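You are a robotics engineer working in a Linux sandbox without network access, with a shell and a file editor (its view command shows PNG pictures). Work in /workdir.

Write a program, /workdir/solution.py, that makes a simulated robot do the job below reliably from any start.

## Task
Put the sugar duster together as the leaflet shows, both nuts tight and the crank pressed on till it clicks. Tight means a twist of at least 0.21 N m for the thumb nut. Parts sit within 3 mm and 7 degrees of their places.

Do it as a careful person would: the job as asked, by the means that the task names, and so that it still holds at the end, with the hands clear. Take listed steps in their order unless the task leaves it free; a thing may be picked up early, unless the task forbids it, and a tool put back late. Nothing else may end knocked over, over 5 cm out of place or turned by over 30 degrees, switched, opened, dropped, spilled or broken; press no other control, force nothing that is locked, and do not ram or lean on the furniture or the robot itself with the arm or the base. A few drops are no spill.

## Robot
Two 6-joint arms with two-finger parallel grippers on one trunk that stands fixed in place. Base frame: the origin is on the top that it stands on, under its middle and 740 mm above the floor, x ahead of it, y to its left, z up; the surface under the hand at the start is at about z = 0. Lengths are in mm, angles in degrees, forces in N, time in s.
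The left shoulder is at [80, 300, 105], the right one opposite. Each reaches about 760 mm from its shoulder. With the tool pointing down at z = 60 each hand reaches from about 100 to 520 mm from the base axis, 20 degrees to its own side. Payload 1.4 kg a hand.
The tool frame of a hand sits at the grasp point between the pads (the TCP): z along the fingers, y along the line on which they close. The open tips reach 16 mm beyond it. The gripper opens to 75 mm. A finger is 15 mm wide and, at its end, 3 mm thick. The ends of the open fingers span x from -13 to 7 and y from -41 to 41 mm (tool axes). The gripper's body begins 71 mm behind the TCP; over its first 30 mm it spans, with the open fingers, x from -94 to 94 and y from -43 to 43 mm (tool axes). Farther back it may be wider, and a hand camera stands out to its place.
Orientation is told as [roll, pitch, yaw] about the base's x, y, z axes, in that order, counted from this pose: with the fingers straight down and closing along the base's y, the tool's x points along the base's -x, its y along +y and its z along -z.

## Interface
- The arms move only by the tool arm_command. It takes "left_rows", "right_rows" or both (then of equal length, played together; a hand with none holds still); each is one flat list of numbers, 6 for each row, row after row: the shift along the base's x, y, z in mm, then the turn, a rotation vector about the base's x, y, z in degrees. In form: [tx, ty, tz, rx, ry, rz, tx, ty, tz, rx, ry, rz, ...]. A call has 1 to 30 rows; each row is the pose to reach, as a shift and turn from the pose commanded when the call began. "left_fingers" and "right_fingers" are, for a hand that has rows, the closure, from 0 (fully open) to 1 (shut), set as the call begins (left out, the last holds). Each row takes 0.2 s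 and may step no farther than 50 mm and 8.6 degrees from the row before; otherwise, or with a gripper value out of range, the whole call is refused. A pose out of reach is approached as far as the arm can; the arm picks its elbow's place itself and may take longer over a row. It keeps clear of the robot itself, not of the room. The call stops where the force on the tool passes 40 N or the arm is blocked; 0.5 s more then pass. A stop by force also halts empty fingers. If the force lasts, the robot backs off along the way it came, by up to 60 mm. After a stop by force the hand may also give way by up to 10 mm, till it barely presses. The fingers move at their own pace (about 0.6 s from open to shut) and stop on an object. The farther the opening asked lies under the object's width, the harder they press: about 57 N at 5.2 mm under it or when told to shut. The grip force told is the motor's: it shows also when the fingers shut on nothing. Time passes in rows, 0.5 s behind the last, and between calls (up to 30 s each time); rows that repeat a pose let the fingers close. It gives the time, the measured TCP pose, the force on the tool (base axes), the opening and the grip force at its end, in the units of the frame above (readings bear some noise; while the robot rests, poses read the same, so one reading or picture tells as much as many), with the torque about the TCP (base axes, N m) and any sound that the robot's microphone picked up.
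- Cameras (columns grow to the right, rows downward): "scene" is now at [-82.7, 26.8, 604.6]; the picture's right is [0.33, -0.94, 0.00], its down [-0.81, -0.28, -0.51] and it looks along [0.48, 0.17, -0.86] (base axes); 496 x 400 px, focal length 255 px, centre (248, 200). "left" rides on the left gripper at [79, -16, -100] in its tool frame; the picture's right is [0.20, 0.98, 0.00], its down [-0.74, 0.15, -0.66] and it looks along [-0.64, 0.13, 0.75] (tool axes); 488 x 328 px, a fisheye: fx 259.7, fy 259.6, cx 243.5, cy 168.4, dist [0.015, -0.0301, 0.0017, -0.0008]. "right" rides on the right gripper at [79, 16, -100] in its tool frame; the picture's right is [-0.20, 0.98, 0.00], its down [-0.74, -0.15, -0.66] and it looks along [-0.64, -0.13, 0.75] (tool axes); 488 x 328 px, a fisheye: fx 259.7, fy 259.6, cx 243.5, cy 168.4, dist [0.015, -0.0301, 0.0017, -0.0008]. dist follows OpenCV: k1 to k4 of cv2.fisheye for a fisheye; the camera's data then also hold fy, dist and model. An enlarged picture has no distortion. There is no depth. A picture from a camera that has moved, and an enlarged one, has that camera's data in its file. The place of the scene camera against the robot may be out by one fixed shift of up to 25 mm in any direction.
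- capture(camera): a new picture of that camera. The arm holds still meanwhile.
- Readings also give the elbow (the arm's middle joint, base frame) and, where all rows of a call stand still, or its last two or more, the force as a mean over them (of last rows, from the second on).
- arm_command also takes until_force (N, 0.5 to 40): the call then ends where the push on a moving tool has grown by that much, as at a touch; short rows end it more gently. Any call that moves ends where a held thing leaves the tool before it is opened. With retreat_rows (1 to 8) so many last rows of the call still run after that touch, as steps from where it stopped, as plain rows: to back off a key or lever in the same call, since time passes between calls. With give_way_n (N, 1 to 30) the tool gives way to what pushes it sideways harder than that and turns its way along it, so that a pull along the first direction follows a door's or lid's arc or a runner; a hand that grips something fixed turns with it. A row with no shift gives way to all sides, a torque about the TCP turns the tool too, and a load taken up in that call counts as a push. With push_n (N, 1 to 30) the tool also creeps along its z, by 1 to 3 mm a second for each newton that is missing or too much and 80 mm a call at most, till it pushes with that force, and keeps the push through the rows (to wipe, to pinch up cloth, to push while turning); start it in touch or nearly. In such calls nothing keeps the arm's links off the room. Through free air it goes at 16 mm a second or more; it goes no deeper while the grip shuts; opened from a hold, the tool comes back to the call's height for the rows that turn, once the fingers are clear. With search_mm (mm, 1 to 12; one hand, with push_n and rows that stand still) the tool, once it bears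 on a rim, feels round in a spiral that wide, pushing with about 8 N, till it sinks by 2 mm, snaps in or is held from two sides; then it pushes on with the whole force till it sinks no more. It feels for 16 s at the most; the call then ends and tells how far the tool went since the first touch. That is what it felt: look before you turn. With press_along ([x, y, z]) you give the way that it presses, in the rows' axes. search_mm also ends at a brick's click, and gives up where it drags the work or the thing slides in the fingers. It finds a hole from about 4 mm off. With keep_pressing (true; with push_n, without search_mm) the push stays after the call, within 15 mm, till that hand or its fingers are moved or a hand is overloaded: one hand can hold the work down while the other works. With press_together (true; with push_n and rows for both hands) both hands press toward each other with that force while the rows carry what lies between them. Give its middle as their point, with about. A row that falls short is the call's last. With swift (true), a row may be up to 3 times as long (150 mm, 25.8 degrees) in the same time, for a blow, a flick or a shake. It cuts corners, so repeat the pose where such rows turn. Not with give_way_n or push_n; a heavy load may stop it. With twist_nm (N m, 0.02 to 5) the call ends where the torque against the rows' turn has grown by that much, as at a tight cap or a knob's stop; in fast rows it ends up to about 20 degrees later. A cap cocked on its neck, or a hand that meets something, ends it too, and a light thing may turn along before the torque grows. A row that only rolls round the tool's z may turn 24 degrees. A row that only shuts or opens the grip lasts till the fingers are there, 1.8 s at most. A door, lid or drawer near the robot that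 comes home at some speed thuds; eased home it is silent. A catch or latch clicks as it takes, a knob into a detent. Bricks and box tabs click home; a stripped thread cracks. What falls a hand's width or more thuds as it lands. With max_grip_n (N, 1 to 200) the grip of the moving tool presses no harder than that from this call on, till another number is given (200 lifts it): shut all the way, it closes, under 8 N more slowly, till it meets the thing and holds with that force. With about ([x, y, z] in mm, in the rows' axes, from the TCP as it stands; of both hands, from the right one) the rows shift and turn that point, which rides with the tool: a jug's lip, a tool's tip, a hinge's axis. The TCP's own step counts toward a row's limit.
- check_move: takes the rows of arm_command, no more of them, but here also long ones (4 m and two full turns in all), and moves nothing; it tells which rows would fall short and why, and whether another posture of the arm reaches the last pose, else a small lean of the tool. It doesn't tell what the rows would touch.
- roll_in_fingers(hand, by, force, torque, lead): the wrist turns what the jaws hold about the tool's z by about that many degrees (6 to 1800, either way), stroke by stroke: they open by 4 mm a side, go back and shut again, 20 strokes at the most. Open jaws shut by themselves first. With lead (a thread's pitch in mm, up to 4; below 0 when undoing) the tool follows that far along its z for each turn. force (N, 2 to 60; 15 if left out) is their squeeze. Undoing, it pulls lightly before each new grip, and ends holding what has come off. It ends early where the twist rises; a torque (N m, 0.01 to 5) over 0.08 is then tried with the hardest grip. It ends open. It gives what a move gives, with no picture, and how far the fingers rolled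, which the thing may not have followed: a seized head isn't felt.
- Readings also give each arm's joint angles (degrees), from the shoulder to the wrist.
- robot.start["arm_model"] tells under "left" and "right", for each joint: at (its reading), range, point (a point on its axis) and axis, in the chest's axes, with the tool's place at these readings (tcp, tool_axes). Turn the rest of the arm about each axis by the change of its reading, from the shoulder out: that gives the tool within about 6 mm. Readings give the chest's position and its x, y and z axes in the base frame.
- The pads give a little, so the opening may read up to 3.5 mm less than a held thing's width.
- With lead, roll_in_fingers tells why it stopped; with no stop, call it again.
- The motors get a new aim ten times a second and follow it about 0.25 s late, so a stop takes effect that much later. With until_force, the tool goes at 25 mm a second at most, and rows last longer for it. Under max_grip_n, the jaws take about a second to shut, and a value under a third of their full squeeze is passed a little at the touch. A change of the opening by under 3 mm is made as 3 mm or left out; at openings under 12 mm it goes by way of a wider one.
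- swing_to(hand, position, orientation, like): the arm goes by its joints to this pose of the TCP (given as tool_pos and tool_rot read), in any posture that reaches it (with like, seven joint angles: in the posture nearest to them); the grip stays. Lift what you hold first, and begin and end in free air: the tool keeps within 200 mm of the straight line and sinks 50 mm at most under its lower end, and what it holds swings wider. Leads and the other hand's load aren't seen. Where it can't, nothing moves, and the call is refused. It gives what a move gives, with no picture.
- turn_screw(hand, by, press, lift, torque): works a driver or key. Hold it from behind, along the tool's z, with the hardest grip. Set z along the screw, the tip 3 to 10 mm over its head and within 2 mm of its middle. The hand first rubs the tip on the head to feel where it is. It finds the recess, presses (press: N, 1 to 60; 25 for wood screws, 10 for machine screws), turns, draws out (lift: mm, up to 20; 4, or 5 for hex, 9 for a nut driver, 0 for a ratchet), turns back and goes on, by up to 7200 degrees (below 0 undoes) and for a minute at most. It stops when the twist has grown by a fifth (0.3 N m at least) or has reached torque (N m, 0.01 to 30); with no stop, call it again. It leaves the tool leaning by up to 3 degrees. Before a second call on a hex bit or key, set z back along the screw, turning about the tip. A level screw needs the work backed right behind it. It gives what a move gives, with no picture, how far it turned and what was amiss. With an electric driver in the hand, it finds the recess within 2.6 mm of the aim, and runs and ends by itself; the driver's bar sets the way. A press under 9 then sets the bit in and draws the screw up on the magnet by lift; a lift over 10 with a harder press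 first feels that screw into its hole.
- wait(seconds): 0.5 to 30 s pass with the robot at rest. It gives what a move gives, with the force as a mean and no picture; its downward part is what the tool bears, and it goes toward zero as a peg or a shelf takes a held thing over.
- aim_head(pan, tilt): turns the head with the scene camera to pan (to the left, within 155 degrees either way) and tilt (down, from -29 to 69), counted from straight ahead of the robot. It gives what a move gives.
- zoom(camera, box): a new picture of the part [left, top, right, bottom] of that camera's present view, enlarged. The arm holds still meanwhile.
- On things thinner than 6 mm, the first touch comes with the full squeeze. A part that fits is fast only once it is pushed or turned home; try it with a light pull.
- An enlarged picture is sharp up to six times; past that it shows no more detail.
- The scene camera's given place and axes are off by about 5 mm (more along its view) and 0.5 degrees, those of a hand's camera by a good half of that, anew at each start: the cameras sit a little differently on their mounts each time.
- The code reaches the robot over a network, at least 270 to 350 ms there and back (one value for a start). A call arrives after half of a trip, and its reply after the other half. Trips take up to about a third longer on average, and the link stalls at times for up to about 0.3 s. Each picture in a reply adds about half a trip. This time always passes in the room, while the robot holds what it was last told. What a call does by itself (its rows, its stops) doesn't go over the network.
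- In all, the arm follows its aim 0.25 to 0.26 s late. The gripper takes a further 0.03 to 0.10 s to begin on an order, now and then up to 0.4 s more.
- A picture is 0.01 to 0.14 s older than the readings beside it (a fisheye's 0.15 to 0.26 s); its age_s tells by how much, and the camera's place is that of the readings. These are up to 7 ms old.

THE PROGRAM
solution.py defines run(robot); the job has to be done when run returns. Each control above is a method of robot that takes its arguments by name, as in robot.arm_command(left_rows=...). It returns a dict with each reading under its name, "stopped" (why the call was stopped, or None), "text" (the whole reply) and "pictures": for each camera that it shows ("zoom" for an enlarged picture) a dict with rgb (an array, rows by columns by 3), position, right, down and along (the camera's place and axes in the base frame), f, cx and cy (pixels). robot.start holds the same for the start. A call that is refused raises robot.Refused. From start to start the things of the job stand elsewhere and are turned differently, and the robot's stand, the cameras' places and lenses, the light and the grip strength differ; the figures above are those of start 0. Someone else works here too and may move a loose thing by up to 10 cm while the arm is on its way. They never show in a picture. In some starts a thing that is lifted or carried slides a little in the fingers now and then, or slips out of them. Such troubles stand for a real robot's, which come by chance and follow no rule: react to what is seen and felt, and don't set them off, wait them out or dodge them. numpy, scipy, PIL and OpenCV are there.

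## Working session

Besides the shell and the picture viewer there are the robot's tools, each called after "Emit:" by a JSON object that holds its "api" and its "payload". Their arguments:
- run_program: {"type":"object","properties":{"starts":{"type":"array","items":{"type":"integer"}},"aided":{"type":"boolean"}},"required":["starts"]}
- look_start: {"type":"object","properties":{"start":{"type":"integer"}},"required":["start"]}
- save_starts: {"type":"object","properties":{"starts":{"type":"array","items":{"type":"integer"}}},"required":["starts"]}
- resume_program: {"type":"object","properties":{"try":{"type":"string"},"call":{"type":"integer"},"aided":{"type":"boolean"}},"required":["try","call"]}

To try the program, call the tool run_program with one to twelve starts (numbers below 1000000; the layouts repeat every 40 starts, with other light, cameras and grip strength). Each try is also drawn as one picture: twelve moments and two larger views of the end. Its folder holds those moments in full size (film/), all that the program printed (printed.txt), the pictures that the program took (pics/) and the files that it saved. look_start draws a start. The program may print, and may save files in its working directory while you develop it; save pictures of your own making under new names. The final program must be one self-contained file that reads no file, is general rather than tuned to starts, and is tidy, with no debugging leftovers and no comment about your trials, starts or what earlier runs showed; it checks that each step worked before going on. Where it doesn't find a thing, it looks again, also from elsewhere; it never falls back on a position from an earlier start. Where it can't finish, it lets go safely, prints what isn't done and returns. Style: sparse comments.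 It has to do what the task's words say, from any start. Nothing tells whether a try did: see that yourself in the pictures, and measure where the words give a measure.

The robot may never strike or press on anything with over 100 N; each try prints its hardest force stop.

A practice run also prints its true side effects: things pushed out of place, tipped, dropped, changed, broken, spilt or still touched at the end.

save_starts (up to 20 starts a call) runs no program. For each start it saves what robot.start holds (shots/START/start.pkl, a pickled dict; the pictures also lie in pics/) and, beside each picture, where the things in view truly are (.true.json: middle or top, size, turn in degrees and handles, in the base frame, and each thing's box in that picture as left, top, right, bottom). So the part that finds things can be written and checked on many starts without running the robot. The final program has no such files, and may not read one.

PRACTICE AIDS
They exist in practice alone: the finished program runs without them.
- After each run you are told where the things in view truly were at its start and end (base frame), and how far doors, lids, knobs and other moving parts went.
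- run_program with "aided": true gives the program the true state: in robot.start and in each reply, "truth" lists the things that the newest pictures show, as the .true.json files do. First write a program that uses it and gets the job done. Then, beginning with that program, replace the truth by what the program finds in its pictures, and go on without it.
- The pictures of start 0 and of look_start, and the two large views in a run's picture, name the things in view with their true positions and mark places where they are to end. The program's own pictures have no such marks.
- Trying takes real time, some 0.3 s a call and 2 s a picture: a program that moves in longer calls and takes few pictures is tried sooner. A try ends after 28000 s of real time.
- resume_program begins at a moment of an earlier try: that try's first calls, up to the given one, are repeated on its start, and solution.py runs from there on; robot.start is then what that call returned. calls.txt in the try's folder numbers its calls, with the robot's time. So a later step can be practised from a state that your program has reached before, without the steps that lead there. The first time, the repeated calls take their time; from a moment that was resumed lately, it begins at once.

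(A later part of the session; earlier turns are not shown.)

```bash
cd /workdir; cat src/j_job.py
```

```text
# ---------------------------------------------------------------- the job

@dataclass
class Step:
    """A part's seat in the base's frame, and its gates: heights over the seat at which it has to meet another part."""
    kind: Kind
    x: float
    z: float
    gates: dict

    def clear(self):
        return max(self.gates) + 14


STEPS = [Step(RING, 0, 14, {24: BASE}), Step(PAN, 0, 23, {15: BASE}), Step(GRID, 0, 27, {20: PAN}),
         Step(COLUMN, -SPAN, 14, {30: BASE}), Step(COLUMN, SPAN, 14, {30: BASE}), Step(BRIDGE, 0, 119, {19: COLUMN}),
         Step(NUT, -SPAN, 129, {9: COLUMN}), Step(NUT, SPAN, 129, {9: COLUMN}),
         Step(COLLAR, 0, 113, {16: BRIDGE}), Step(TUBE, 0, 132, {11: COLLAR}), Step(CUP, 0, 138, {46: TUBE}),
         Step(PADDLE, 0, 142, {51: CUP}), Step(LID, 0, 187, {44: CUP, 6: CUP}),
         Step(BUSH, 0, 193, {38: PADDLE, 10: LID}), Step(CRANK, 0, 220, {11: BUSH})]
SEAT_HEIGHTS = {step.kind: step.z for step in STEPS}
SHAKES = ((1.2, 1.4), (1.8, 2), (2.8, 2.6))  # force and size
FEELERS = [(0, 0, 0)] * 2 + [(1.3, 0, .5), (-1.1, .8, -.5), (.4, -1.2, -.5), (.4, 1.2, .5), (-1.1, -.8, .5), (0, 0, -.8)]
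FIRST_TURN, CATCH = 60, 6  # a nut is started with this turn, this high over its seat
TIGHT, WRIST_FRICTION = .33, .09  # N m
WARY = 6  # small steps without resistance before a nut is run on freely
NUT_GRIP = Grip((0, 0, 4.5), 28)
DRAW = 46


class Job(Hands):
    def __init__(self, robot):
        super().__init__(robot)
        self.done, self.placing, self.clicked = 0, None, False

    def see_base(self, arm, view):
        """Corrects the assembly's pose by the base's own edges, since the parts on it have some play."""
        level = upright(*self.base.T[:3, 3], yaw_of(self.base.T))
        match = Fit(view, [(BASE.shape, pose())], level, spread(2, 2, 1, .25, .25, .5), self.covers(arm, [self.base])).best()
        log('  base %.2f/%d' % (match.share, match.count), logm(inv(level) @ match.T))
        if match.share > .55 and match.count > 50:
            self.move_assembly(match.T)

    def see_assembly(self, arm, doubt):
        """Corrects the assembly's pose to what the hand camera sees from here."""
        view = arm.look(np.vstack([apply(self.base.T, corners(125, 75, 14)), self.built[-1].box()]), .05)
        level = upright(*self.base.T[:2, 3], 0, yaw_of(self.base.T))
        cov = spread(doubt, doubt, 1.2, .25, .25, .4 * doubt)
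        match = Fit(view, self.assembly(), level, cov, self.covers(arm, self.built)).best()
        log('  assembly %.2f/%d' % (match.share, match.count), logm(inv(level) @ match.T))
        if match.share < .45:
            raise Trouble('the base is not where it was seen')
        self.move_assembly(match.T)
        self.see_base(arm, view)

    def see_part(self, arm, view, thing, doubt):
        """Corrects the pose of a part on the assembly, and tells whether it is there."""
        cov = spread(doubt, doubt, .2 + .3 * doubt, .3 * doubt, .3 * doubt, thing.kind.yaw_doubt(.3 * doubt))
        match = Fit(view, [(thing.kind.shape, pose())], thing.T, cov, self.covers(arm, [thing])).best()
        log('  %s %.2f/%d' % (thing.kind.name, match.share, match.count), logm(inv(thing.T) @ match.T))
        if match.share > .5 and match.count > 30:
            thing.T = match.T
            return True
        return False

    def covered_socket(self):
        """The place along the base of a socket that has something lying on it."""
        view, match = self.head_on_base()
        plate = np.median(view.tints(apply(match.T, np.vstack([square(h, 14) for h in (30, 60)]))), axis=0)
        for x in -SPAN, SPAN:
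            rim = np.vstack([square(h, 44) for h in (10, 11, 12)]) + [x, 0, 0]
            share = np.mean(norm(view.tints(apply(match.T, rim)) - plate, axis=1) > .25)
            log('  socket', x, 'covered %.3f' % share, '%.2f/%d' % (match.share, match.count))
            if match.share > .6 and share > .025:
                return x

    def draw_base(self, x):
        """Takes the base by the socket at x and draws it that way, as straight as there is room for."""
        others, rim = [t for t in self.things() if t is not self.base], square(1, 6) * [125, 75, 1]
        ways = {angle: self.base.T[:3, :3] @ turn(2, angle)[:, 0] * np.sign(x) for angle in (0, 20, -20, 40, -40)}
        room = {angle: min(t.distance(apply(self.base.T, rim) + DRAW * way).min() for t in others)
                for angle, way in ways.items()}
        way = ways[max(ways, key=lambda angle: min(room[angle], 8) - abs(angle) / 20)]
        options = []
        for arm, azimuth, tilt in itertools.product(self.arms, range(0, 360, 90), TILTS):
            G = Grip((x, 0, 28), 28).tool(azimuth, tilt)
            stance = [pose(shift) @ self.base.T @ G for shift in (0 * way, (0, 0, 42), DRAW * way)]
            options.append((stance_costs(arm, [stance], (28, 48), others)[0] + .12 * abs(tilt - 15), arm, G))
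        cost, arm, G = min(options, key=lambda option: option[0])
        log('draw', arm.hand, cost, room, way)
        if np.isinf(cost):
            return
        self.travel(arm, arm.joints(raised(self.base.T, 42) @ G), opening=48)
        self.see_assembly(arm, 3)
        arm.slide(raised(self.base.T, 5) @ G, 5)
        arm.approach(inv(G), self.base.T, [.3, .3, .3, .4, .4, .5], 2)
        arm.grip(0, max_grip_n=200)
        start, drawn, force = arm.tool(), 0, 3
        while 22 < arm.opening < 29 and drawn < DRAW - 3 and force < 16:
            T = pose(way * min(drawn + 8, DRAW)) @ start
            arm.send([arm.aim_for(arm.joints(T)) + arm.lead(T[:3, 3], force, way)] * 3)
            before, drawn = drawn, way @ (arm.tool() @ pose(TIP) - start @ pose(TIP))[:3, 3]
            force += drawn < before + 3
            log('  drawn %.1f' % drawn, force, logm(inv(T) @ arm.tool()), arm.force, arm.opening)
        arm.relax(48)
        self.move_assembly(pose(way * drawn) @ self.base.T)
        arm.slide(raised(arm.tool(), 40), 5)
        self.see_assembly(arm, 6)

    def uncover(self):
        """Draws the base out from under what lies on one of its sockets."""
        for _ in range(2):
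            x = self.covered_socket()
            if not x:
                return
            self.draw_base(-x)

    def bearers(self, step, gate):
        things = [t for t in self.built if t.kind is step.gates[gate]]
        if step.kind is NUT:
            return [min(things, key=lambda t: norm(t.T[:3, 3] - apply(self.base.T, [step.x, 0, 0])))]
        return [t for t in things if t is not self.base]

    def seat(self, step, gate=None):
        """Where the part is to end, going by the parts that it meets at the gate."""
        seat, bearers = self.base.T @ pose((step.x, 0, step.z)), self.bearers(step, gate or min(step.gates))
        if bearers:
            tops = np.array([apply(inv(seat) @ t.T, [0, 0, t.kind.height]) for t in bearers])
            yaw = wrap(np.degrees(np.arctan2(*(tops[1] - tops[0])[1::-1])), 180) if len(tops) == 2 else 0
            seat = seat @ upright(*tops.mean(0)[:2], 0, yaw)
        return seat

    def sight_seat(self, step, gate, wide):
        load, arm = self.load, self.load.plan.arm
        load.thing.T = arm.tool() @ load.T
        if wide:
            self.see_assembly(arm, 3)
        mouth = Thing(step.kind, raised(self.seat(step, gate), gate - 15))
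        view = arm.look(np.r_[load.thing.box(3), mouth.box(3 + 8 * (step.kind is COLUMN))], .03)
        self.see_load(1, view)
        if step.kind is COLUMN:
            self.see_base(arm, view)
        for thing in self.bearers(step, gate):
            if not self.see_part(arm, view, thing, 1):
                self.see_part(arm, view, thing, 2.5)

    def height(self, goal):
        return -self.load.plan.arm.miss(self.load.T, goal)[2]

    def push(self, goal, force, shake=0):
        """Bears down on the load where it is."""
        arm = self.load.plan.arm
        way = np.sign(arm.rates(goal[:3, 3])[2]) * [0, -1, -1, 0, 0, 0]
        aim = arm.aim_for(arm.joints(raised(goal, self.height(goal)) @ inv(self.load.T)), way)
        arm.shake(aim + arm.lead(goal[:3, 3], force), shake)

    def sink(self, goal, aim, enough):
        """Lowers the load along the goal's axis toward the aim, shaking it where it sticks. Tells if it gets low enough."""
        arm, lowest, stalls = self.load.plan.arm, self.height(goal), 0
        while True:
            start = self.height(goal)
            stage = aim if start - aim < 11 else start - 8
            arm.slide(raised(goal, stage) @ inv(self.load.T), 3, learn=False)
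            reached = self.height(goal)
            log('  sink to', enough, 'at %.2f' % reached, arm.miss(self.load.T, goal), arm.force)
            if stage == aim and reached < enough:
                return True
            if reached < lowest - 3:
                lowest, stalls = reached, 0
            if stage == aim or reached > start - 3:
                if stalls == len(SHAKES):
                    return False
                self.push(goal, *SHAKES[stalls])
                log('  pushed', SHAKES[stalls], arm.miss(self.load.T, goal), arm.force)
                stalls += 1

    def bed(self, goal):
        """Sinks the load onto its seat, and looks whether it has got there and not just slid in the fingers."""
        for _ in range(2):
            if not self.sink(goal, -4, 2.5):
                break
            with suppress(Trouble):
                self.see_load()
            if self.height(goal) < 3.5:
                return True
        return False

    def cross(self, goal, gate, next_gate):
        """One try at the gate, and on down to just over the next one or to the seat."""
        load, arm, kind = self.load, self.load.plan.arm, self.load.thing.kind
        inside, yaw = gate - (1.8 if kind is NUT else 3.5), 1.7 if kind is BRIDGE else .5 if kind.symmetry else .1
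        arm.line_up(load.T, raised(goal, gate - .7), [1, 1, .25, .4, .4, yaw])
        arm.dip(load.T, raised(goal, gate - 5))
        log('  dip', arm.miss(load.T, raised(goal, gate)), arm.force)
        if self.height(goal) > inside and not self.sink(goal, gate - 6, inside):
            return False
        if next_gate:
            return self.sink(goal, next_gate + 9, next_gate + 14)
        return kind in (NUT, CRANK) or self.bed(goal)

    def enter(self, step):
        """Brings the load over its seat and through the gates, feeling a little to the sides where it fails."""
        load, arm, gates = self.load, self.load.plan.arm, list(step.gates)
        yaw = yaw_of(inv(self.seat(step)) @ load.plan.seat)
        self.travel(arm, arm.joints(raised(load.plan.seat, step.clear() + 2) @ inv(load.T)))
        self.sight_seat(step, gates[0], True)
        for gate, next_gate in itertools.zip_longest(gates, gates[1:]):
            for attempt, (x, y, twist) in enumerate(FEELERS):
                arm.slide(raised(spun(self.seat(step, gate), yaw), gate + 11) @ inv(load.T), 4)
                self.sight_seat(step, gate, attempt > 0 and step.kind in (RING, PAN))
                goal = self.seat(step, gate) @ upright(x, y, 0, yaw + twist)
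                if self.cross(goal, gate, next_gate):
                    break
                arm.slide(raised(goal, max(self.height(goal), gate - 4) + 10) @ inv(load.T), 3, learn=False)
            else:
                raise Trouble(f'the {step.kind.name} does not go in')
        return goal

    def arc(self, arm, nut, G):
        """The widest range of turns round the nut that the hand can make."""
        angles, others = np.arange(-180, 360, 6), [t for t in self.things() if t is not nut]
        joints = [[arm.joints(raised(spun(nut.T, a), h) @ G, exact=False) for h in (-7, 22)] for a in angles]
        free = np.array([all(arm.leeway(q) > 7 and own_gap(arm, q, 42) > 12 for q in qs) for qs in joints])
        if free.any():
            free[free] = clearances([hand_balls(arm, spun(nut.T, a) @ G, 40) for a in angles[free]], others).min(1) > 8
        runs = [list(run) for ok, run in itertools.groupby(range(len(angles)), free.__getitem__) if ok]
        return angles[max(runs, key=len, default=[0])]

    def stroke(self, arm, T, G, start, end, force=0, pace=7, **options):
        n = 1 + int(abs(end - start) / pace)
        path = [arm.joints(spun(T, a) @ G) + arm.lead(T[:3, 3], force) for a in np.linspace(start, end, n + 1)[1:]]
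        arm.follow(path, learn=False, **options)

    def drive(self, arm, T, G, angle, last, wary):
        """One stroke with the nut in the fingers, in small steps while wary. Gives the last twist and wariness."""
        twist = 0
        while angle > last and twist < TIGHT:
            if wary:
                self.stroke(arm, T, G, angle, angle - 3, hold=2)
                angle, twist = angle - 3, arm.torque[2] - WRIST_FRICTION
                wary = WARY if twist > .1 else wary - 1
                log('  a %.0f' % angle, arm.miss(inv(G), spun(T, angle)), arm.torque, arm.opening, arm.reply['time_s'])
                continue
            try:
                self.stroke(arm, T, G, angle, last, twist_nm=.12)
                angle = last
            except Trouble:
                if 'torque' not in arm.stop:
                    raise
                reached = last + (yaw_of(inv(spun(T, last - 20)) @ arm.tool() @ inv(G)) % 360 - 20)
                angle, wary = min(angle, reached), WARY
        return twist, wary

    def tighten(self, nut):
        """Runs the nut down, stroke by stroke, till the twist has risen far enough."""
        options = [(arm, NUT_GRIP.tool(0, tilt)) for arm in self.arms for tilt in TILTS]
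        arcs = [self.arc(arm, nut, G) for arm, G in options]
        best = np.argmax([len(arc) - 4 * parked(arm) for arc, (arm, _) in zip(arcs, options)])
        (arm, G), first, last = options[best], arcs[best][-1], arcs[best][0]
        log('tighten', arm.hand, lean_of(G @ pose(R=DOWN)), first, last)
        if first - last < 30:
            raise Trouble('no hand can turn the nut')
        yaw, wary = yaw_of(nut.T), 0
        self.travel(arm, arm.joints(raised(spun(nut.T, first), 22) @ G), opening=42)
        for count in range(3600 // (first - last)):
            if count % 5 == 0:
                if not self.spot(arm, arm.look(nut.box(8)), nut, 2.5):
                    raise Trouble('the nut is not where it was seen')
                nut.T = upright(*nut.T[:3, 3], yaw)
                arm.slide(spun(nut.T, first) @ G, 4, learn=count == 0)
            arm.grip(0, max_grip_n=200)
            if not 22 < arm.opening < 29:
                raise Trouble('the nut was not caught')
            twist, wary = self.drive(arm, nut.T, G, first, last, wary)
            log('  stroke', count, arm.miss(inv(G), spun(nut.T, last)), arm.torque, arm.opening, arm.reply['time_s'])
            arm.relax(40)
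            if twist >= TIGHT:
                return arm.slide(raised(arm.tool(), 22), 5, learn=False)
            nut.T = raised(nut.T, (last - first) / 360 * (not wary))
            self.stroke(arm, nut.T, G, last, first)
        raise Trouble('the nut does not get tight')

    def press(self, goal):
        """Presses the crank on, harder and harder, till it clicks."""
        load, arm = self.load, self.load.plan.arm
        for force in range(8, 34, 3):
            self.push(goal, force)
            log('  press', force, arm.miss(load.T, goal), arm.force, arm.opening)
            self.clicked = 'snap' in arm.reply['text'] or 'click' in arm.reply['text']
            if self.clicked:
                break
        arm.send([arm.aim_for(arm.q)] * 3)

    def hopper_errors(self, lid, crank):
        """How far the lid is off the base's axis and the crank off its line, as both hands see it from above."""
        offsets = []
        for arm in self.arms:
            if self.stand_over(arm, apply(self.base.T, [0, 0, 90])):
                self.see_assembly(arm, 2)
                for thing in lid, crank:
                    T = inv(self.base.T) @ thing.T
                    thing.T = self.base.T @ upright(*T[:2, 3], SEAT_HEIGHTS[thing.kind], yaw_of(T))
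                self.see_part(arm, arm.look(crank.box(5)), crank, 3)
                if self.see_part(arm, arm.look(lid.box(12)), lid, 2):
                    offsets.append(apply(inv(self.base.T) @ lid.T, [0, 0, 16]) * [1, 1, 0])
        log('  OFFSETS', *offsets, wrap(yaw_of(inv(self.base.T) @ crank.T), 180))
        if not offsets:
            raise Trouble('the lid is not where it was seen')
        return np.mean(offsets, axis=0), wrap(yaw_of(inv(self.base.T) @ crank.T), 180)

    def shift_hopper(self, lid, crank, plan, shift, twist):
        """Takes the crank's hub, turns it by the twist and pushes it sideways till the lid has made the shift."""
        arm, push = plan.arm, np.zeros(3)
        self.hover(crank, plan)
        self.close_in(crank, plan)
        if not self.see_part(arm, arm.look(lid.box(8)), lid, 2):
            raise Trouble('the lid is not where it was seen')
        goal, hub = lid.T[:3, 3] + shift, arm.tool() @ inv(plan.tool)
        hub = upright(*crank.T[:2, 3], hub[2, 3] + 1, yaw_of(hub) + twist)
        arm.grip(0, max_grip_n=200)
        self.stroke(arm, hub, plan.tool, -twist, 0, pace=3)
        aim, crank.T = arm.aim_for(arm.joints(pose(shift) @ hub @ plan.tool)), spun(crank.T, twist)
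        for _ in range(12):
            if not self.see_part(arm, arm.look(lid.box(8)), lid, 1.5):
                break
            miss = (goal - lid.T[:3, 3]) * [1, 1, 0]
            log('  centre', miss, push, arm.miss(inv(plan.tool), pose(shift) @ hub))
            if norm(miss) < .6 or norm(push) > 4:
                break
            push += .3 * miss / max(1, norm(miss) / 2)
            arm.shake(aim + arm.lead(hub[:3, 3], 1, push), 1)
        self.let_go(crank, plan)

    def centre_hopper(self):
        """Takes up the play of the stacked parts, so that they stand over the middle of the base."""
        lid, crank = (next(t for t in self.built if t.kind is kind) for kind in (LID, CRANK))
        offset, twist = self.hopper_errors(lid, crank)
        for rounds in range(4):
            if norm(offset) < 1.4 + .2 * rounds and abs(twist) < 4:
                return
            crank.T = self.base.T @ upright(*offset[:2], SEAT_HEIGHTS[CRANK], yaw_of(inv(self.base.T) @ crank.T))
            for turn_by in np.clip(-twist, -25, 25), 0:
                plan = self.plan(crank, Target([crank.T], [pose(), upright(0, 0, 0, turn_by)]), self.arms)
                if plan:
                    self.shift_hopper(lid, crank, plan, -self.base.T[:3, :3] @ offset, turn_by)
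                    offset, twist = self.hopper_errors(lid, crank)
                    break
        if norm(offset) > 2.5:
            raise Trouble('the hopper does not stand over the middle of the base')

    def target(self, step):
        seats = [spun(self.seat(step), a) for a in (turns(step.kind) if step.kind is not CRANK else (0, 180))]
        passes = [pose(), pose((0, 0, step.clear()))]
        return Target(seats, passes + [upright(0, 0, CATCH, -FIRST_TURN - 5)] * (step.kind is NUT))

    def see_stuck(self, arm, thing, step):
        """Looks for a part that may stand askew somewhere on its way into the seat."""
        top = max(step.gates)
        view = arm.look(np.r_[thing.box(12), thing.box(12) + [0, 0, top]])
        cov = spread(5, 5, top / 2.5, 7, 7, thing.kind.yaw_doubt(3))
        match = Fit(view, [(thing.kind.shape, pose())], raised(thing.T, top / 2), cov, self.covers(arm, [thing])).best(.7, 8)
        log('  stuck %.2f/%d' % (match.share, match.count), logm(inv(thing.T) @ match.T))
        if match.share > .6 and match.count > 30:
            thing.T = match.T
            return True
        return False

    def sits(self, thing, step, height, slack):
        """Looks whether the part sits at its place, a second time from above if it does not seem to."""
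        seat, busy = pose((step.x, 0, step.z + height)), [arm for arm in self.arms if not parked(arm)]
        for i, arm in enumerate(busy + self.nearest_first(thing.T[:3, 3])[:1]):
            if i < len(busy) or self.stand_over(arm, thing.T[:3, 3] * [1, 1, .6]):
                self.see_assembly(arm, 2)
                found = self.see_part(arm, arm.look(thing.box(8)), thing, 3) or self.see_stuck(arm, thing, step)
                off = inv(self.base.T @ seat) @ thing.T
                log('  PLACED', logm(off))
                if found and off[2, 3] < slack and norm(off[:2, 3]) < 7 and lean_of(off) < 3:
                    thing.T = self.base.T @ seat @ upright(*off[:2, 3], 0, yaw_of(off))
                    return True
        return False

    def place(self, step):
        kind, seat, rest = step.kind, self.seat(step), CATCH * (step.kind is NUT)
        if self.built[-1] is self.placing:
            return
        thing = min((t for t in self.loose if t.kind is kind), key=lambda t: norm((t.T - seat)[:3, 3]), default=None)
        if not thing:
            self.placing = Thing(kind, raised(seat, rest))
            if not self.sits(self.placing, step, rest, 2):
                raise Trouble(f'the {kind.name} was not found')
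            return self.built.append(self.placing)
        self.fetch(thing, self.target(step))
        load, goal = self.load, self.enter(step)
        if kind is NUT:
            self.stroke(load.plan.arm, raised(goal, rest), inv(load.T), 0, -FIRST_TURN, force=3)
        if kind is CRANK:
            self.press(goal)
        thing.T, self.load, self.placing = raised(goal, rest), None, thing
        self.built.append(thing)
        self.let_go(thing, load.plan)

    def fit(self, step):
        """Puts a part in its place, anew if it does not sit there."""
        nut = step.kind is NUT
        for _ in range(3):
            self.placing = None
            self.attempt(self.place, step)
            if self.attempt(self.sits, self.placing, step, CATCH * nut, 4 if nut else 2) or self.clicked:
                break
            log('TROUBLE', 'does not sit', step.kind.name)
            self.loose.append(self.built.pop())
        else:
            raise Trouble(f'the {step.kind.name} does not sit in its place')
        if nut:
            self.attempt(self.tighten, self.placing)
            if not self.attempt(self.sits, self.placing, step, 0, 2.5):
                raise Trouble('the thumb nut is tight before it is down')

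    def back_off(self, arm):
        """Lifts the hand straight out of where it is, as far as the arm reaches."""
        T = arm.tool()
        heights = [h for h in range(10, 70, 10) if arm.leeway(arm.joints(raised(T, h))) > 3]
        if heights and not parked(arm):
            arm.slide(raised(T, heights[-1]), 5, learn=False)

    def free_hands(self):
        if self.load and not self.load.held():
            self.last.T, self.load = self.load.plan.arm.tool() @ self.load.T, None
        for arm in self.arms:
            if not self.load and arm.reply[arm.hand + '_grasp_force'] > 3:
                arm.relax(min(arm.opening + 9, 75))
            self.back_off(arm)
        if self.load:
            self.set_aside()

    def recover(self):
        """Empties and clears the hands, and brings what is known of the table up to date."""
        self.tries += 1
        if self.trying is not None:
            self.failed.append(self.trying)
        self.trying = None
        self.free_hands()
        self.follow_base()
        if self.missing():
            self.look_again((self.last or self.base).T[:3, 3])

    def attempt(self, action, *arguments):
        for tries in itertools.count():
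            try:
                if tries:
                    self.recover()
                return action(*arguments)
            except (Trouble, self.robot.Refused) as trouble:
                log('TROUBLE', trouble, max(a.reply['time_s'] for a in self.arms))
                if tries == 5:
                    raise
                print(f'Trying again, as {trouble}.')

    def assemble(self):
        if len(self.built) == 1:
            self.attempt(self.uncover)
            log('DONE', 'uncover')
        for step in STEPS[len(self.built) - 1:]:
            self.fit(step)
            self.done, self.trying, self.failed = self.done + 1, None, []
            log('DONE', step.kind.name)
        self.attempt(self.centre_hopper)

    def leave(self):
        """Puts down what is held and takes the hands clear."""
        for _ in range(3):
            try:
                if self.load or self.done < len(STEPS):
                    self.free_hands()
                return self.park_idle()
            except (Trouble, self.robot.Refused) as trouble:
                print(f'While clearing the hands: {trouble}.')


def run(robot):
    job = Job(robot)
    try:
        job.survey()
        job.assemble()
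        print('The sugar duster is put together.')
    except (Trouble, robot.Refused) as trouble:
        undone = [step.kind.name for step in STEPS[job.done:]] or ['centring the hopper']
        print(f'Stopped, as {trouble}. Not done: {", ".join(undone)}.')
    job.leave()
```

```bash
cd /workdir; cat dev/off.py dev/dbg.py dev/drv.py dev/e8.py dev/strip.py dev/mock.py dev/ed.py; ls runs/042_start44 runs/042_start44/film
```

```text
import sys,os,glob,pickle,time
os.makedirs('/tmp/off',exist_ok=True); os.chdir('/tmp/off')
exec(compile(open('/workdir/dev/lib.py').read(),'lib','exec')); exec(compile(open('/workdir/dev/drv.py').read(),'drv','exec'))
def log(*a): print(*a)
def state(run,k=0):
    fs=sorted(glob.glob('/workdir/runs/%s/ck_*.pkl'%run),key=lambda f:float(f.split('ck_')[1][:-4]))
    job=_rich(pickle.load(open(fs[k],'rb')),{}); job.views=[]; return job
def tilt_of(G): return np.degrees(np.arcsin(np.clip(-G[2,0],-1,1)))
def told(p): return p and '%s t%.0f o%.0f c%.1f'%(p.arm.hand[0],tilt_of(p.tool),p.opening,p.cost)
def why(job,thing,Ts,arm,opening,heights):
    kind=thing.kind; others=[t for t in job.things() if t is not thing]; grip=kind.grips[0]; out=[]
    for tilt in sorted(TILTS):
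        best=(-99,'far')
        for T in Ts:
          for az in grip.azimuths:
            G=grip.tool(az,tilt); qs=[arm.joints(raised(T@G,h)) for h in heights]
            if min(arm.leeway(q) for q in qs)>3:
                g=clearances([np.vstack([balls(arm,q,opening) for q in qs]+[balls(arm,qs[0],grip.width)])],others)[0]
                best=max(best,(g.min(),(['table']+[t.kind.name for t in others])[g.argmin()]))
        if best[1]!='far': out.append('%d:%.1f %s'%(tilt,*best))
    print(kind.name,arm.hand,'; '.join(out))
import json
from PIL import Image
def pic(path):
    d=json.load(open(path.replace('.png','.json'))); d['rgb']=np.array(Image.open(path).convert('RGB')); return d
def head(job,path):
    p=pic(path); return View(p,pose(job.head_shift+p['position'],axes(p['right'],p['down'],p['along'])))
def scatter(panels,out='/workdir/m1.png',cols=3,S=360):
    ims=[]
    for x,y,c,label in panels:
        im=np.full((S,S,3),255,np.uint8); x,y=np.array(x,float),np.array(y,float); c=np.zeros(len(x)) if c is None else (np.array(c,float)-min(c))/(np.ptp(c)+1e-9)
        for a,b,k in zip(x,y,c): cv2.circle(im,(int(20+(S-30)*(a-x.min())/np.ptp(x)),int(S-25-(S-45)*(b-y.min())/np.ptp(y))),2,(int(255*k),0,int(255*(1-k))),-1)
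        cv2.putText(im,'%s x %.1f..%.1f y %.1f..%.1f'%(label,x.min(),x.max(),y.min(),y.max()),(2,12),0,.36,(0,0,0),1); cv2.rectangle(im,(0,0),(S-1,S-1),(0,0,0)); ims.append(im)
    while len(ims)%cols: ims.append(ims[0]*0)
    Image.fromarray(np.vstack([np.hstack(ims[i:i+cols]) for i in range(0,len(ims),cols)])).save(out)
import numpy as np, cv2
from PIL import Image
import lib
from lib import *
LAST=[]
_best=lib.Fit.best
def best(self,*a,**k):
    m=_best(self,*a,**k); LAST.append((self,m)); return m
lib.Fit.best=best
def picture(view,fits,scale=2,prior=False):
    im=cv2.resize((255*(view.rgb/255.)**.7).astype(np.uint8),None,fx=scale,fy=scale,interpolation=cv2.INTER_CUBIC)
    for f,m in fits:
        P,D=f.visible(m.T,5)
        if len(P)==0: continue
        u,n=view.across(apply(m.T,P),D@m.T[:3,:3].T); off,_=view.edges_near(u,n,2)
        for p,e in zip(u,np.abs(off).min(1)):
            cv2.circle(im,tuple(np.round(((p+.5)*scale-.5)*16).astype(int)),12,(0,255,0) if e<1 else (255,0,255),-1,cv2.LINE_AA,4)
    return im
def sheet(ims,cols,out='/workdir/m1.png'):
    h=max(i.shape[0] for i in ims); w=max(i.shape[1] for i in ims); W=np.zeros((h*((len(ims)+cols-1)//cols),w*cols,3),np.uint8)
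    for k,i in enumerate(ims): W[k//cols*h:k//cols*h+i.shape[0],k%cols*w:k%cols*w+i.shape[1]]=i
    Image.fromarray(W).save(out)
import pickle
np.set_printoptions(precision=2,suppress=True,linewidth=170)
def shape_of(n): return FINGERS[int(n[1:])] if n[0]=='F' and n[1] in '-1' else getattr(lib,n).shape
def load(run):
    f=open('/workdir/runs/%s/fits.pk'%run,'rb'); L=[]
    while True:
        try: l=pickle.load(f)
        except Exception: break
        l['run']=run; l['i']=len(L); l['png']=l['pic']['rgb'] if l['pic']['rgb'] is not None else L[-1]['png']; L.append(l)
    return L
def rebuild(l):
    v=View(dict(l['pic'],rgb=cv2.imdecode(l['png'],1)),l['cam']); return Fit(v,[(shape_of(n),S) for n,S in l['group'] if n],l['prior'],l['cov'],[(shape_of(n),S) for n,S in l['covers'] if n])
def show(L,cols=4,scale=1,refit=False):
    ims=[];last=None
    for l in L:
        f=rebuild(l); m=f.best() if refit else Match(l['T'],l['share'],l['count']); txt='%s %.2f/%d'%(l['group'][0][0],m.share,m.count)
        if last is not None and last is l['png']: fits.append((f,m)); ims.pop(); label+=' '+txt
        else: fits=[(f,m)]; label='%d %.0fs '%(l['i'],l['t'])+txt
        im=picture(f.view,fits,scale); cv2.putText(im,label,(3,14),0,.45,(0,0,0),3); cv2.putText(im,label,(3,14),0,.45,(255,255,0),1); ims.append(im); last=l['png']
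    sheet(ims,cols)
import pickle,time,traceback
np.set_printoptions(precision=2,suppress=True,linewidth=170)
LF=open('log.txt','w')
def log(*a): print(*a,file=LF,flush=True)
LOG=[]; T0=time.time(); FF=open('fits.pk','wb'); LASTV=[None]; NOW=[0]
_best=Fit.best
def _b(self,*a,**k):
    m=_best(self,*a,**k)
    if TAG[0]:
        f=self; v=f.view; kinds={id(k.shape):n for n,k in globals().items() if isinstance(k,Kind)}; kinds.update({id(s):'F%d'%k for k,s in FINGERS.items()})
        new=LOG[-1:]!=[id(v.rgb)] or LASTV[0] is not v; LOG[:]=[id(v.rgb)]; LASTV[0]=v
        pickle.dump(dict(tag=TAG[0],t=NOW[0],pic=dict(rgb=cv2.imencode('.png',v.rgb)[1] if new else None,f=v.f,cx=v.centre[0]+.5,cy=v.centre[1]+.5),cam=v.T,group=[(kinds.get(id(s)),S) for s,S in f.group],covers=[(kinds.get(id(s)),S) for s,S in f.covers],prior=f.prior,cov=f.cov,T=m.T,share=m.share,count=m.count),FF); FF.flush()
    return m
Fit.best=_b; TAG=['']
NAMES={'bearing ring':RING,'catch pan':PAN,'wire grid':GRID,'square column':COLUMN,'hopper bridge':BRIDGE,'thumb nut':NUT,'spout collar':COLLAR,'hopper tube':TUBE,'sieve cup':CUP,'stirring paddle':PADDLE,'hopper lid':LID,'shaft bush':BUSH,'crank handle':CRANK,'duster base':BASE}
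def true_thing(t):
    k=NAMES[t['name']]; T=upright(*t['centre'][:2],t['foot_top_z'][0],t['yaw'])
    return Thing(k,T@pose((-21,0,0)) if k is CRANK else T)
SENDS=[]; _send=Arm.send
def _s(self,aims,*a,**k):
    q0=self.q; a0=self.aim
    try: _send(self,aims,*a,**k)
    finally:
        odd=[l for l in self.reply['text'].split('\n') if not l.startswith(('left_','right_','time_s','chest','head pan','stops so far')) and 'joints allow' not in l]
        if odd: log('   TEXT',' | '.join(odd)[:200])
        NOW[0]=self.reply['time_s']
        SENDS.append(dict(hand=self.hand,q0=q0,a0=a0,aims=np.array(aims),q=self.q,sag=self.sag.copy(),tag=TAG[0],F=self.force,M=self.torque,t=self.reply['time_s'],opening=self.opening))
Arm.send=_s
def compare(job):
    out=[]
    for t in job.robot.start.get('truth',[]):
        if t['name'] in NAMES:
            k=true_thing(t); c=[x for x in job.loose+job.built if x.kind is k.kind]
            if c: out.append('%s %s'%(k.kind.name,min([(x.T-k.T)[:3,3] for x in c],key=norm).round()))
    log('vs truth','; '.join(out))
def dump():
    pickle.dump(SENDS,open('sends.pkl','wb'))
def dump_views(job): pickle.dump([(dict(rgb=v.rgb,f=v.f,cx=v.centre[0]+.5,cy=v.centre[1]+.5),v.T) for v in job.views],open('views.pkl','wb'))
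import os,io,glob
KINDS={n:k for n,k in list(globals().items()) if isinstance(k,Kind)}
ROBOT=[None]
def _plain(o,memo):
    if id(o) in memo: return ('ref',memo[id(o)])
    if isinstance(o,Kind): return ('K',[n for n,k in KINDS.items() if k is o][0])
    if o is ROBOT[0]: return ('R',)
    if isinstance(o,View): return ('v',None)
    if isinstance(o,(Arm,Thing,Load,Calibration,Grip,Plan,Bench)):
        memo[id(o)]=len(memo); i=memo[id(o)]
        return ('o',type(o).__name__,i,{k:_plain(v,memo) for k,v in o.__dict__.items() if k not in('views',)})
    if isinstance(o,(list,tuple)): return ('l',type(o).__name__,[_plain(v,memo) for v in o])
    if isinstance(o,dict) and 'pictures' not in o and 'rgb' not in o: return ('d',[(_plain(k,memo),_plain(v,memo)) for k,v in o.items()])
    if isinstance(o,dict): return ('v',{k:v for k,v in o.items() if k not in('pictures','rgb','truth')})
    return ('v',o)
def _rich(p,memo):
    t=p[0]
    if t=='ref': return memo[p[1]]
    if t=='K': return KINDS[p[1]]
    if t=='R': return ROBOT[0]
    if t=='v': return p[1]
    if t=='l': return (list if p[1]=='list' else tuple)(_rich(v,memo) for v in p[2])
    if t=='d': return {_rich(k,memo):_rich(v,memo) for k,v in p[1]}
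    o=memo[p[2]]=object.__new__(globals()[p[1]])
    for k,v in p[3].items(): setattr(o,k,_rich(v,memo))
    return o
def now(job): return max(a.reply['time_s'] for a in job.arms)
def checkpoint(job,tag):
    ROBOT[0]=job.robot; r=job.robot.wait(seconds=.5)
    for a in job.arms: a.note(r)
    pickle.dump(_plain(job,{}),open('ck_%.1f.pkl'%r['time_s'],'wb')); log('CHECKPOINT',tag,r['time_s'])
def restore(robot):
    ROBOT[0]=robot; t=robot.start['time_s']
    if t<1: return None
    src=open('/workdir/dev/resume.txt').read().strip()
    f=min(glob.glob('/workdir/runs/%s/ck_*.pkl'%src),key=lambda f:abs(float(f.split('ck_')[1][:-4])-t))
    log('RESTORED',f,t); job=_rich(pickle.load(open(f,'rb')),{}); job.views=[]
    for a in job.arms: a.note(robot.start); a.adrift=getattr(a,'adrift',True); a.sag=np.zeros(6)
    return job
_log=log; SEEN={}
def log(*a):
    _log(*a)
    if a[0]=='DONE': dump(); checkpoint(JOB[0],a[1])
    if a[0]=='DONE' and a[1]==open('/workdir/dev/stop.txt').read().strip(): raise KeyError('stop')
    if a[0] in ('TROUBLE',): dump()
JOB=[None]; TAG[0]=''; _fit=Job.fit
def _f(self,step): TAG[0]=step.kind.name; _fit(self,step)
Job.fit=_f
class Spy:
    def __init__(s,r): s.r=r
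    def __getattr__(s,n): return getattr(s.r,n)
    def zoom(s,**k):
        out=s.r.zoom(**k); job=JOB[0]
        for t in out.get('truth',[]):
            c=np.array(t['centre'] if 'centre' in t else [0,0,0]); old=SEEN.setdefault(t['name'],[])
            held=job.load and NAMES.get(t['name']) is job.load.thing.kind
            if not held and all(norm(c-o)>3 for o in old):
                if old: _log('   TRUTH',t['name'],c,t.get('yaw'),{k:v for k,v in t.items() if k in('tilt','lean','up','lies')})
                old.append(c)
        return out
def run(robot):
    robot=Spy(robot); job=JOB[0]=restore(robot)
    try:
        if not job:
            job=JOB[0]=Job(robot); job.survey(); compare(job); checkpoint(job,'survey')
        TAG[0]='end'; job.done=len(job.built)-1; job.clicked=getattr(job,'clicked',False); job.assemble(); print('all done'); job.leave()
    except Trouble as e: print(TAG[0],repr(e)); log(traceback.format_exc()); job.leave()
    except Exception as e: print(TAG[0],repr(e)); log(traceback.format_exc())
    dump(); print('cpu %.0f'%time.process_time(),'mem',__import__('resource').getrusage(0).ru_maxrss//1024)
# builds the self-contained solution.py from src, without the log lines
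import ast,glob,sys
src=''.join(open(f).read() for f in sorted(glob.glob('/workdir/src/[a-z]_*.py')))
lines=src.split('\n'); drop=set()
for node in ast.walk(ast.parse(src)):
    for name in ('body','orelse','finalbody'):
        body=getattr(node,name,None)
        if isinstance(body,list):
            logs=[s for s in body if isinstance(s,ast.Expr) and isinstance(s.value,ast.Call) and getattr(s.value.func,'id','')=='log']
            if logs and len(logs)==len(body): print('EMPTY BLOCK at',logs[0].lineno, lines[logs[0].lineno-1])
            for s in logs: drop|=set(range(s.lineno-1,s.end_lineno))
out='\n'.join(l for i,l in enumerate(lines) if i not in drop).rstrip('\n')+'\n'
assert 'log(' not in out.replace('np.log(','')
compile(out,'solution.py','exec')
open(sys.argv[1] if len(sys.argv)>1 else '/workdir/solution.py','w').write(out); print(len(out.split('\n')),'lines')
# dry run of the job on a friction-only mock: catches crashes
exec(open('/workdir/dev/off.py').read())
job=state(sys.argv[1],1); rng=np.random.default_rng(0); VERB=len(sys.argv)>2
def log(*a):
    if VERB or a[0] in('DONE','TROUBLE') or 'cost' in str(a): print(*a)
class Rb:
    class Refused(Exception): pass
    def __getattr__(s,n): return lambda **k: None
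job.robot=Rb(); N=[0]
def send(self,aims,opening=None,**o):
    N[0]+=1
    for a in aims:
        mid=self.aim_for(self.q)-self.sag-self.q; band=self.aim_for(self.q,1)-self.aim_for(self.q); d=a-mid-self.q
        self.q=self.q+np.where(np.abs(d)>band*1.1,d-np.sign(d)*band+rng.normal(0,[.1,.18,.27,.25,.15,.14]),0)
    self.aim=aims[-1]; self.reply=dict(self.reply,text='snap',time_s=self.reply['time_s']+.2*len(aims)+.9); self.torque=np.array([0,0,rng.uniform(0,.45)])
    if 'twist_nm' in o and rng.random()<.3: self.stop='torque'; raise Trouble('torque')
    if opening is not None: self.opening=opening or WIDTH[0]-1.5
Arm.send=send; WIDTH=[28]; Arm.look=lambda *a,**k: 1; Arm.anchor=lambda s: None
_ci=Job.close_in
def ci(s,t,p): WIDTH[0]=p.grip.width; _ci(s,t,p)
Job.close_in=ci
class Fit:
    def __init__(s,v,g,T,cov,covers=()): s.T=T
    def best(s,*a): return Match(s.T,.9,100)
Job.follow_base=lambda s: False; Job.uncover=lambda s: None
_t=Job.tighten
def tg(s,n): z=n.T[2,3]; _t(s,n); n.T[2,3]=z-6
Job.tighten=tg
job.clicked=False; job.done=0
for a in job.arms: a.sag=np.zeros(6); a.robot=job.robot
job.assemble(); job.see_stuck(job.arms[0],job.built[-1],STEPS[-1]); job.leave(); print('sends',N[0])
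def sub(f,a,b,n=1):
    f='/workdir/src/'+f if '/' not in f else f
    s=open(f).read(); assert s.count(a)>=1,(f,a); open(f,'w').write(s.replace(a,b) if n==0 else s.replace(a,b,n))
def between(f,a,b,new):
    f='/workdir/src/'+f if '/' not in f else f
    s=open(f).read(); i=s.index(a); j=s.index(b,i+1) if b else len(s); open(f,'w').write(s[:i]+new+s[j:])
runs/042_start44:
calls.txt
ck_137.9.pkl
ck_148.3.pkl
ck_208.4.pkl
ck_256.4.pkl
ck_321.9.pkl
ck_749.1.pkl
film
film.png
fits.pk
log.txt
pics
printed.txt
sends.pkl
solution.py

runs/042_start44/film:
00_0s.png
01_68s.png
02_121s.png
03_188s.png
04_266s.png
05_375s.png
06_498s.png
07_697s.png
08_953s.png
09_1196s.png
10_1409s.png
11_1563s.png
```

```bash
cd /workdir; grep -n "" runs/042_start44/log.txt | sed -n '/DONE wire grid/,$p' | grep -v nudge | cut -c1-170 | head -120
```

```text
131:DONE wire grid
132:CHECKPOINT wire grid 321.9
133:  spot column 0.85/190 [1.23 0.5  0.81 0.13 0.03 1.87]
134:  spot column 0.86/181 [-0.53 -0.53  0.75  0.13  0.07  0.41]
135:  tray 0.89/72 [ 3.76  3.08  0.08  0.   -0.    0.03]
136:column left cost 4.7 tilt 39 34 325.4
137:  spot column 0.76/203 [-0.68 -2.55 -1.08  0.08 -0.03  1.28]
143:  at grip [ 3.03 -1.08  0.81 -0.25 -1.33 -0.61]
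144:  opening 15.2 16
145:  load 0.63/213 [-0.62  0.31  0.53 -0.1   0.94  0.01]
146:  assembly 0.78/606 [ 0.75  2.27  1.41  0.03 -0.08 -0.2 ]
147:  base 0.77/142 [ 1.15 -0.12  0.29 -0.01  0.   -0.02]
148:TROUBLE the column has slipped 348.2
149:   TRUTH square column [472. -28.  76.] -77.0 {'tilt': 7}
150:follow base 0.79/824 [ 0.34 -2.4  -1.66  0.01 -0.02  0.67]
151:search left [397.12 290.96   0.  ]
152:search left [307.23 351.12   0.  ]
153:search left [145. 390.   0.]
154:search left [100. 590.   0.]
155:search left [210. 290.   0.]
156:search left [360. 560.   0.]
157:search left [ 60. 720.   0.]
158:search left [540. 450.   0.]
159:search left [390. 250.   0.]
160:search left [190.  80.   0.]
161:  spot column 0.76/193 [-0.05  0.35 -0.45  0.18  0.01  3.44]
162:  tray 0.96/102 [ 0.01 -0.    0.    0.   -0.   -0.13]
163:column left cost 4.9 tilt 39 34 510.1
164:  spot column 0.86/207 [-0.94 -3.14  0.79  0.02 -0.01 -3.34]
169:  at grip [ 0.1   0.13  1.31 -0.22 -0.38 -0.  ]
170:  opening 15.2 16
171:  load 0.68/215 [-0.98 -0.33 -0.38  0.08  0.8   0.  ]
172:   TRUTH thumb nut [347. 171.  11.] -119.0 {'tilt': 0}
173:   TRUTH thumb nut [413. 201.  11.] -46.0 {'tilt': 0}
174:  assembly 0.78/570 [-0.44  1.68  1.32  0.   -0.    0.41]
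175:  base 0.82/140 [ 0.45 -0.3   0.41 -0.    0.01 -0.15]
176:TROUBLE the column has slipped 531.2
177:   TRUTH square column [485. -22.  76.] -93.0 {'tilt': 0}
178:   TRUTH square column [492.  -1.  22.] -93.0 {'tilt': 90}
179:follow base 0.81/824 [ 0.6  -3.72 -1.82 -0.   -0.01  0.4 ]
180:found column [492.48 -22.33   4.01] 0.66/98
181:search left [397.13 290.87   0.  ]
182:search left [307.37 351.23   0.  ]
183:search left [145. 390.   0.]
184:search left [100. 590.   0.]
185:search left [210. 290.   0.]
186:search left [360. 560.   0.]
187:search left [ 60. 720.   0.]
188:search left [540. 450.   0.]
189:search left [390. 250.   0.]
190:search left [190.  80.   0.]
191:  spot column 0.74/190 [-2.66 18.98  0.38 -0.03 -0.15 -4.64]
192:column right cost 5.3 tilt 31 34 705.3
193:  spot column 0.73/234 [ 0.06 -0.24  0.07  0.01 -0.08 -2.29]
199:  at grip [-1.45 -1.01  2.16 -0.03 -0.29 -0.48]
200:  opening 15.2 16
201:  load 0.73/188 [-1.31  1.58 13.67  0.19  1.23 -0.  ]
202:  assembly 0.80/708 [-0.93 -0.53  0.25 -0.12 -0.    0.33]
203:  base 0.85/136 [ 0.16 -0.51 -0.   -0.08 -0.   -0.25]
204:  load 0.77/183 [-0.46  0.19  0.57  0.19 -0.65  0.  ]
205:  base 0.90/213 [-0.13 -0.65 -0.02 -0.19  0.03 -0.45]
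206:  load 0.78/180 [ 0.11 -0.    0.02 -0.02 -0.27  0.  ]
207:  base 0.90/209 [ 0.09  0.11 -0.2  -0.17  0.02 -0.2 ]
209:  over gate [ 0.38 -0.01 -0.34  0.57 -0.92 -0.17] 1
210:  dip [ 0.52 -0.01  8.11  0.96 -1.64 -0.16] [-7.  -5.6 -3.2]
211:  sink to 2.5 at 13.48 [ -0.29   0.21 -13.48  -0.04  -0.2    0.25] [5.8 6.4 1.4]
212:  sink to 2.5 at 6.93 [-0.49  0.77 -6.93  0.   -0.18  0.21] [5.  6.4 1.4]
213:  sink to 2.5 at 1.81 [ 0.44 -1.3  -1.81 -0.37  0.37 -0.17] [5.8 6.2 3.4]
214:  load 0.67/129 [-0.22 -0.29  0.02 -0.37  0.02  0.  ]
215:   TRUTH square column [471. -48.  76.] -95.0 {'tilt': 0}
216:  assembly 0.75/563 [ 1.27 -0.22 -0.24 -0.07 -0.01  1.  ]
217:  base 0.87/113 [-0.07 -0.64  0.08 -0.05  0.01 -0.2 ]
218:  column 0.78/211 [-0.03 -0.28  0.29  0.15  0.05  0.02]
219:  PLACED [   0.03    0.28    0.29    0.08   -0.23 -179.98]
220:DONE column
221:CHECKPOINT column 749.1
222:  assembly 0.69/560 [1.15 0.17 0.27 0.04 0.05 0.02]
223:  base 0.84/111 [-0.73 -0.28 -0.15 -0.04 -0.01 -0.17]
224:  column 0.00/0 [ 0. -0.  0.  0. -0.  0.]
225:  stuck 0.00/0 [-0.   -0.01 15.    0.   -0.    0.  ]
226:  PLACED [-0.41  0.36 -0.31 -0.01  0.02  0.15]
227:  assembly 0.77/1679 [ 1.15  0.72 -0.71  0.03  0.1  -0.89]
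228:  base 0.91/356 [-0.19 -1.07  0.48 -0.07 -0.06  0.51]
229:  column 0.22/313 [-14.38  -1.68   0.35   0.07  -1.16   0.07]
230:  stuck 0.54/230 [  0.44 -10.88  13.38   9.98  14.06  -1.42]
231:  PLACED [-1.35  1.35 -0.03  0.02  0.07  0.54]
232:TROUBLE the column was not found 754.5
233:follow base 0.77/891 [-1.08 -1.03  0.28  0.08  0.06  0.74]
234:search left [397.13 290.87   0.  ]
235:search left [307.37 351.23   0.  ]
236:search left [145. 390.   0.]
237:search left [100. 590.   0.]
238:search left [210. 290.   0.]
239:search left [360. 560.   0.]
240:search left [ 60. 720.   0.]
241:search left [540. 450.   0.]
242:search left [390. 250.   0.]
243:search left [190.  80.   0.]
244:  assembly 0.71/1091 [-0.38  2.45 -0.66  0.04 -0.02 -0.19]
245:  base 0.94/233 [-0.16 -0.1  -0.12  0.   -0.05  0.08]
246:  column 0.26/301 [-4.62 -9.89 -0.86  1.19 -0.33 -0.02]
247:  stuck 0.25/202 [-1.98 24.19 25.73 37.83  8.07  1.93]
248:  PLACED [ 0.54 -2.14  0.56 -0.07 -0.01  0.11]
249:  assembly 0.82/1339 [-0.36 -2.2  -0.94 -0.03  0.06  0.08]
250:  base 0.90/308 [-0.03 -0.11  0.3  -0.   -0.05  0.03]
251:  column 0.21/328 [-6.7   8.42 -0.14 -0.33 -0.28  0.02]
252:  stuck 0.23/266 [-5.18  8.73  9.95  0.19 -1.36  0.09]
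253:  PLACED [ 0.93 -0.02  0.41 -0.07 -0.01  0.  ]
254:TROUBLE the column was not found 925.9
255:follow base 0.78/891 [-0.11 -1.    0.63  0.01  0.06  0.76]
256:search left [397.13 290.87   0.  ]
257:search left [307.37 351.23   0.  ]
258:search left [145. 390.   0.]
259:search left [100. 590.   0.]
260:search left [210. 290.   0.]
261:search left [360. 560.   0.]
262:search left [ 60. 720.   0.]
263:search left [540. 450.   0.]
264:search left [390. 250.   0.]
265:search left [190.  80.   0.]
```

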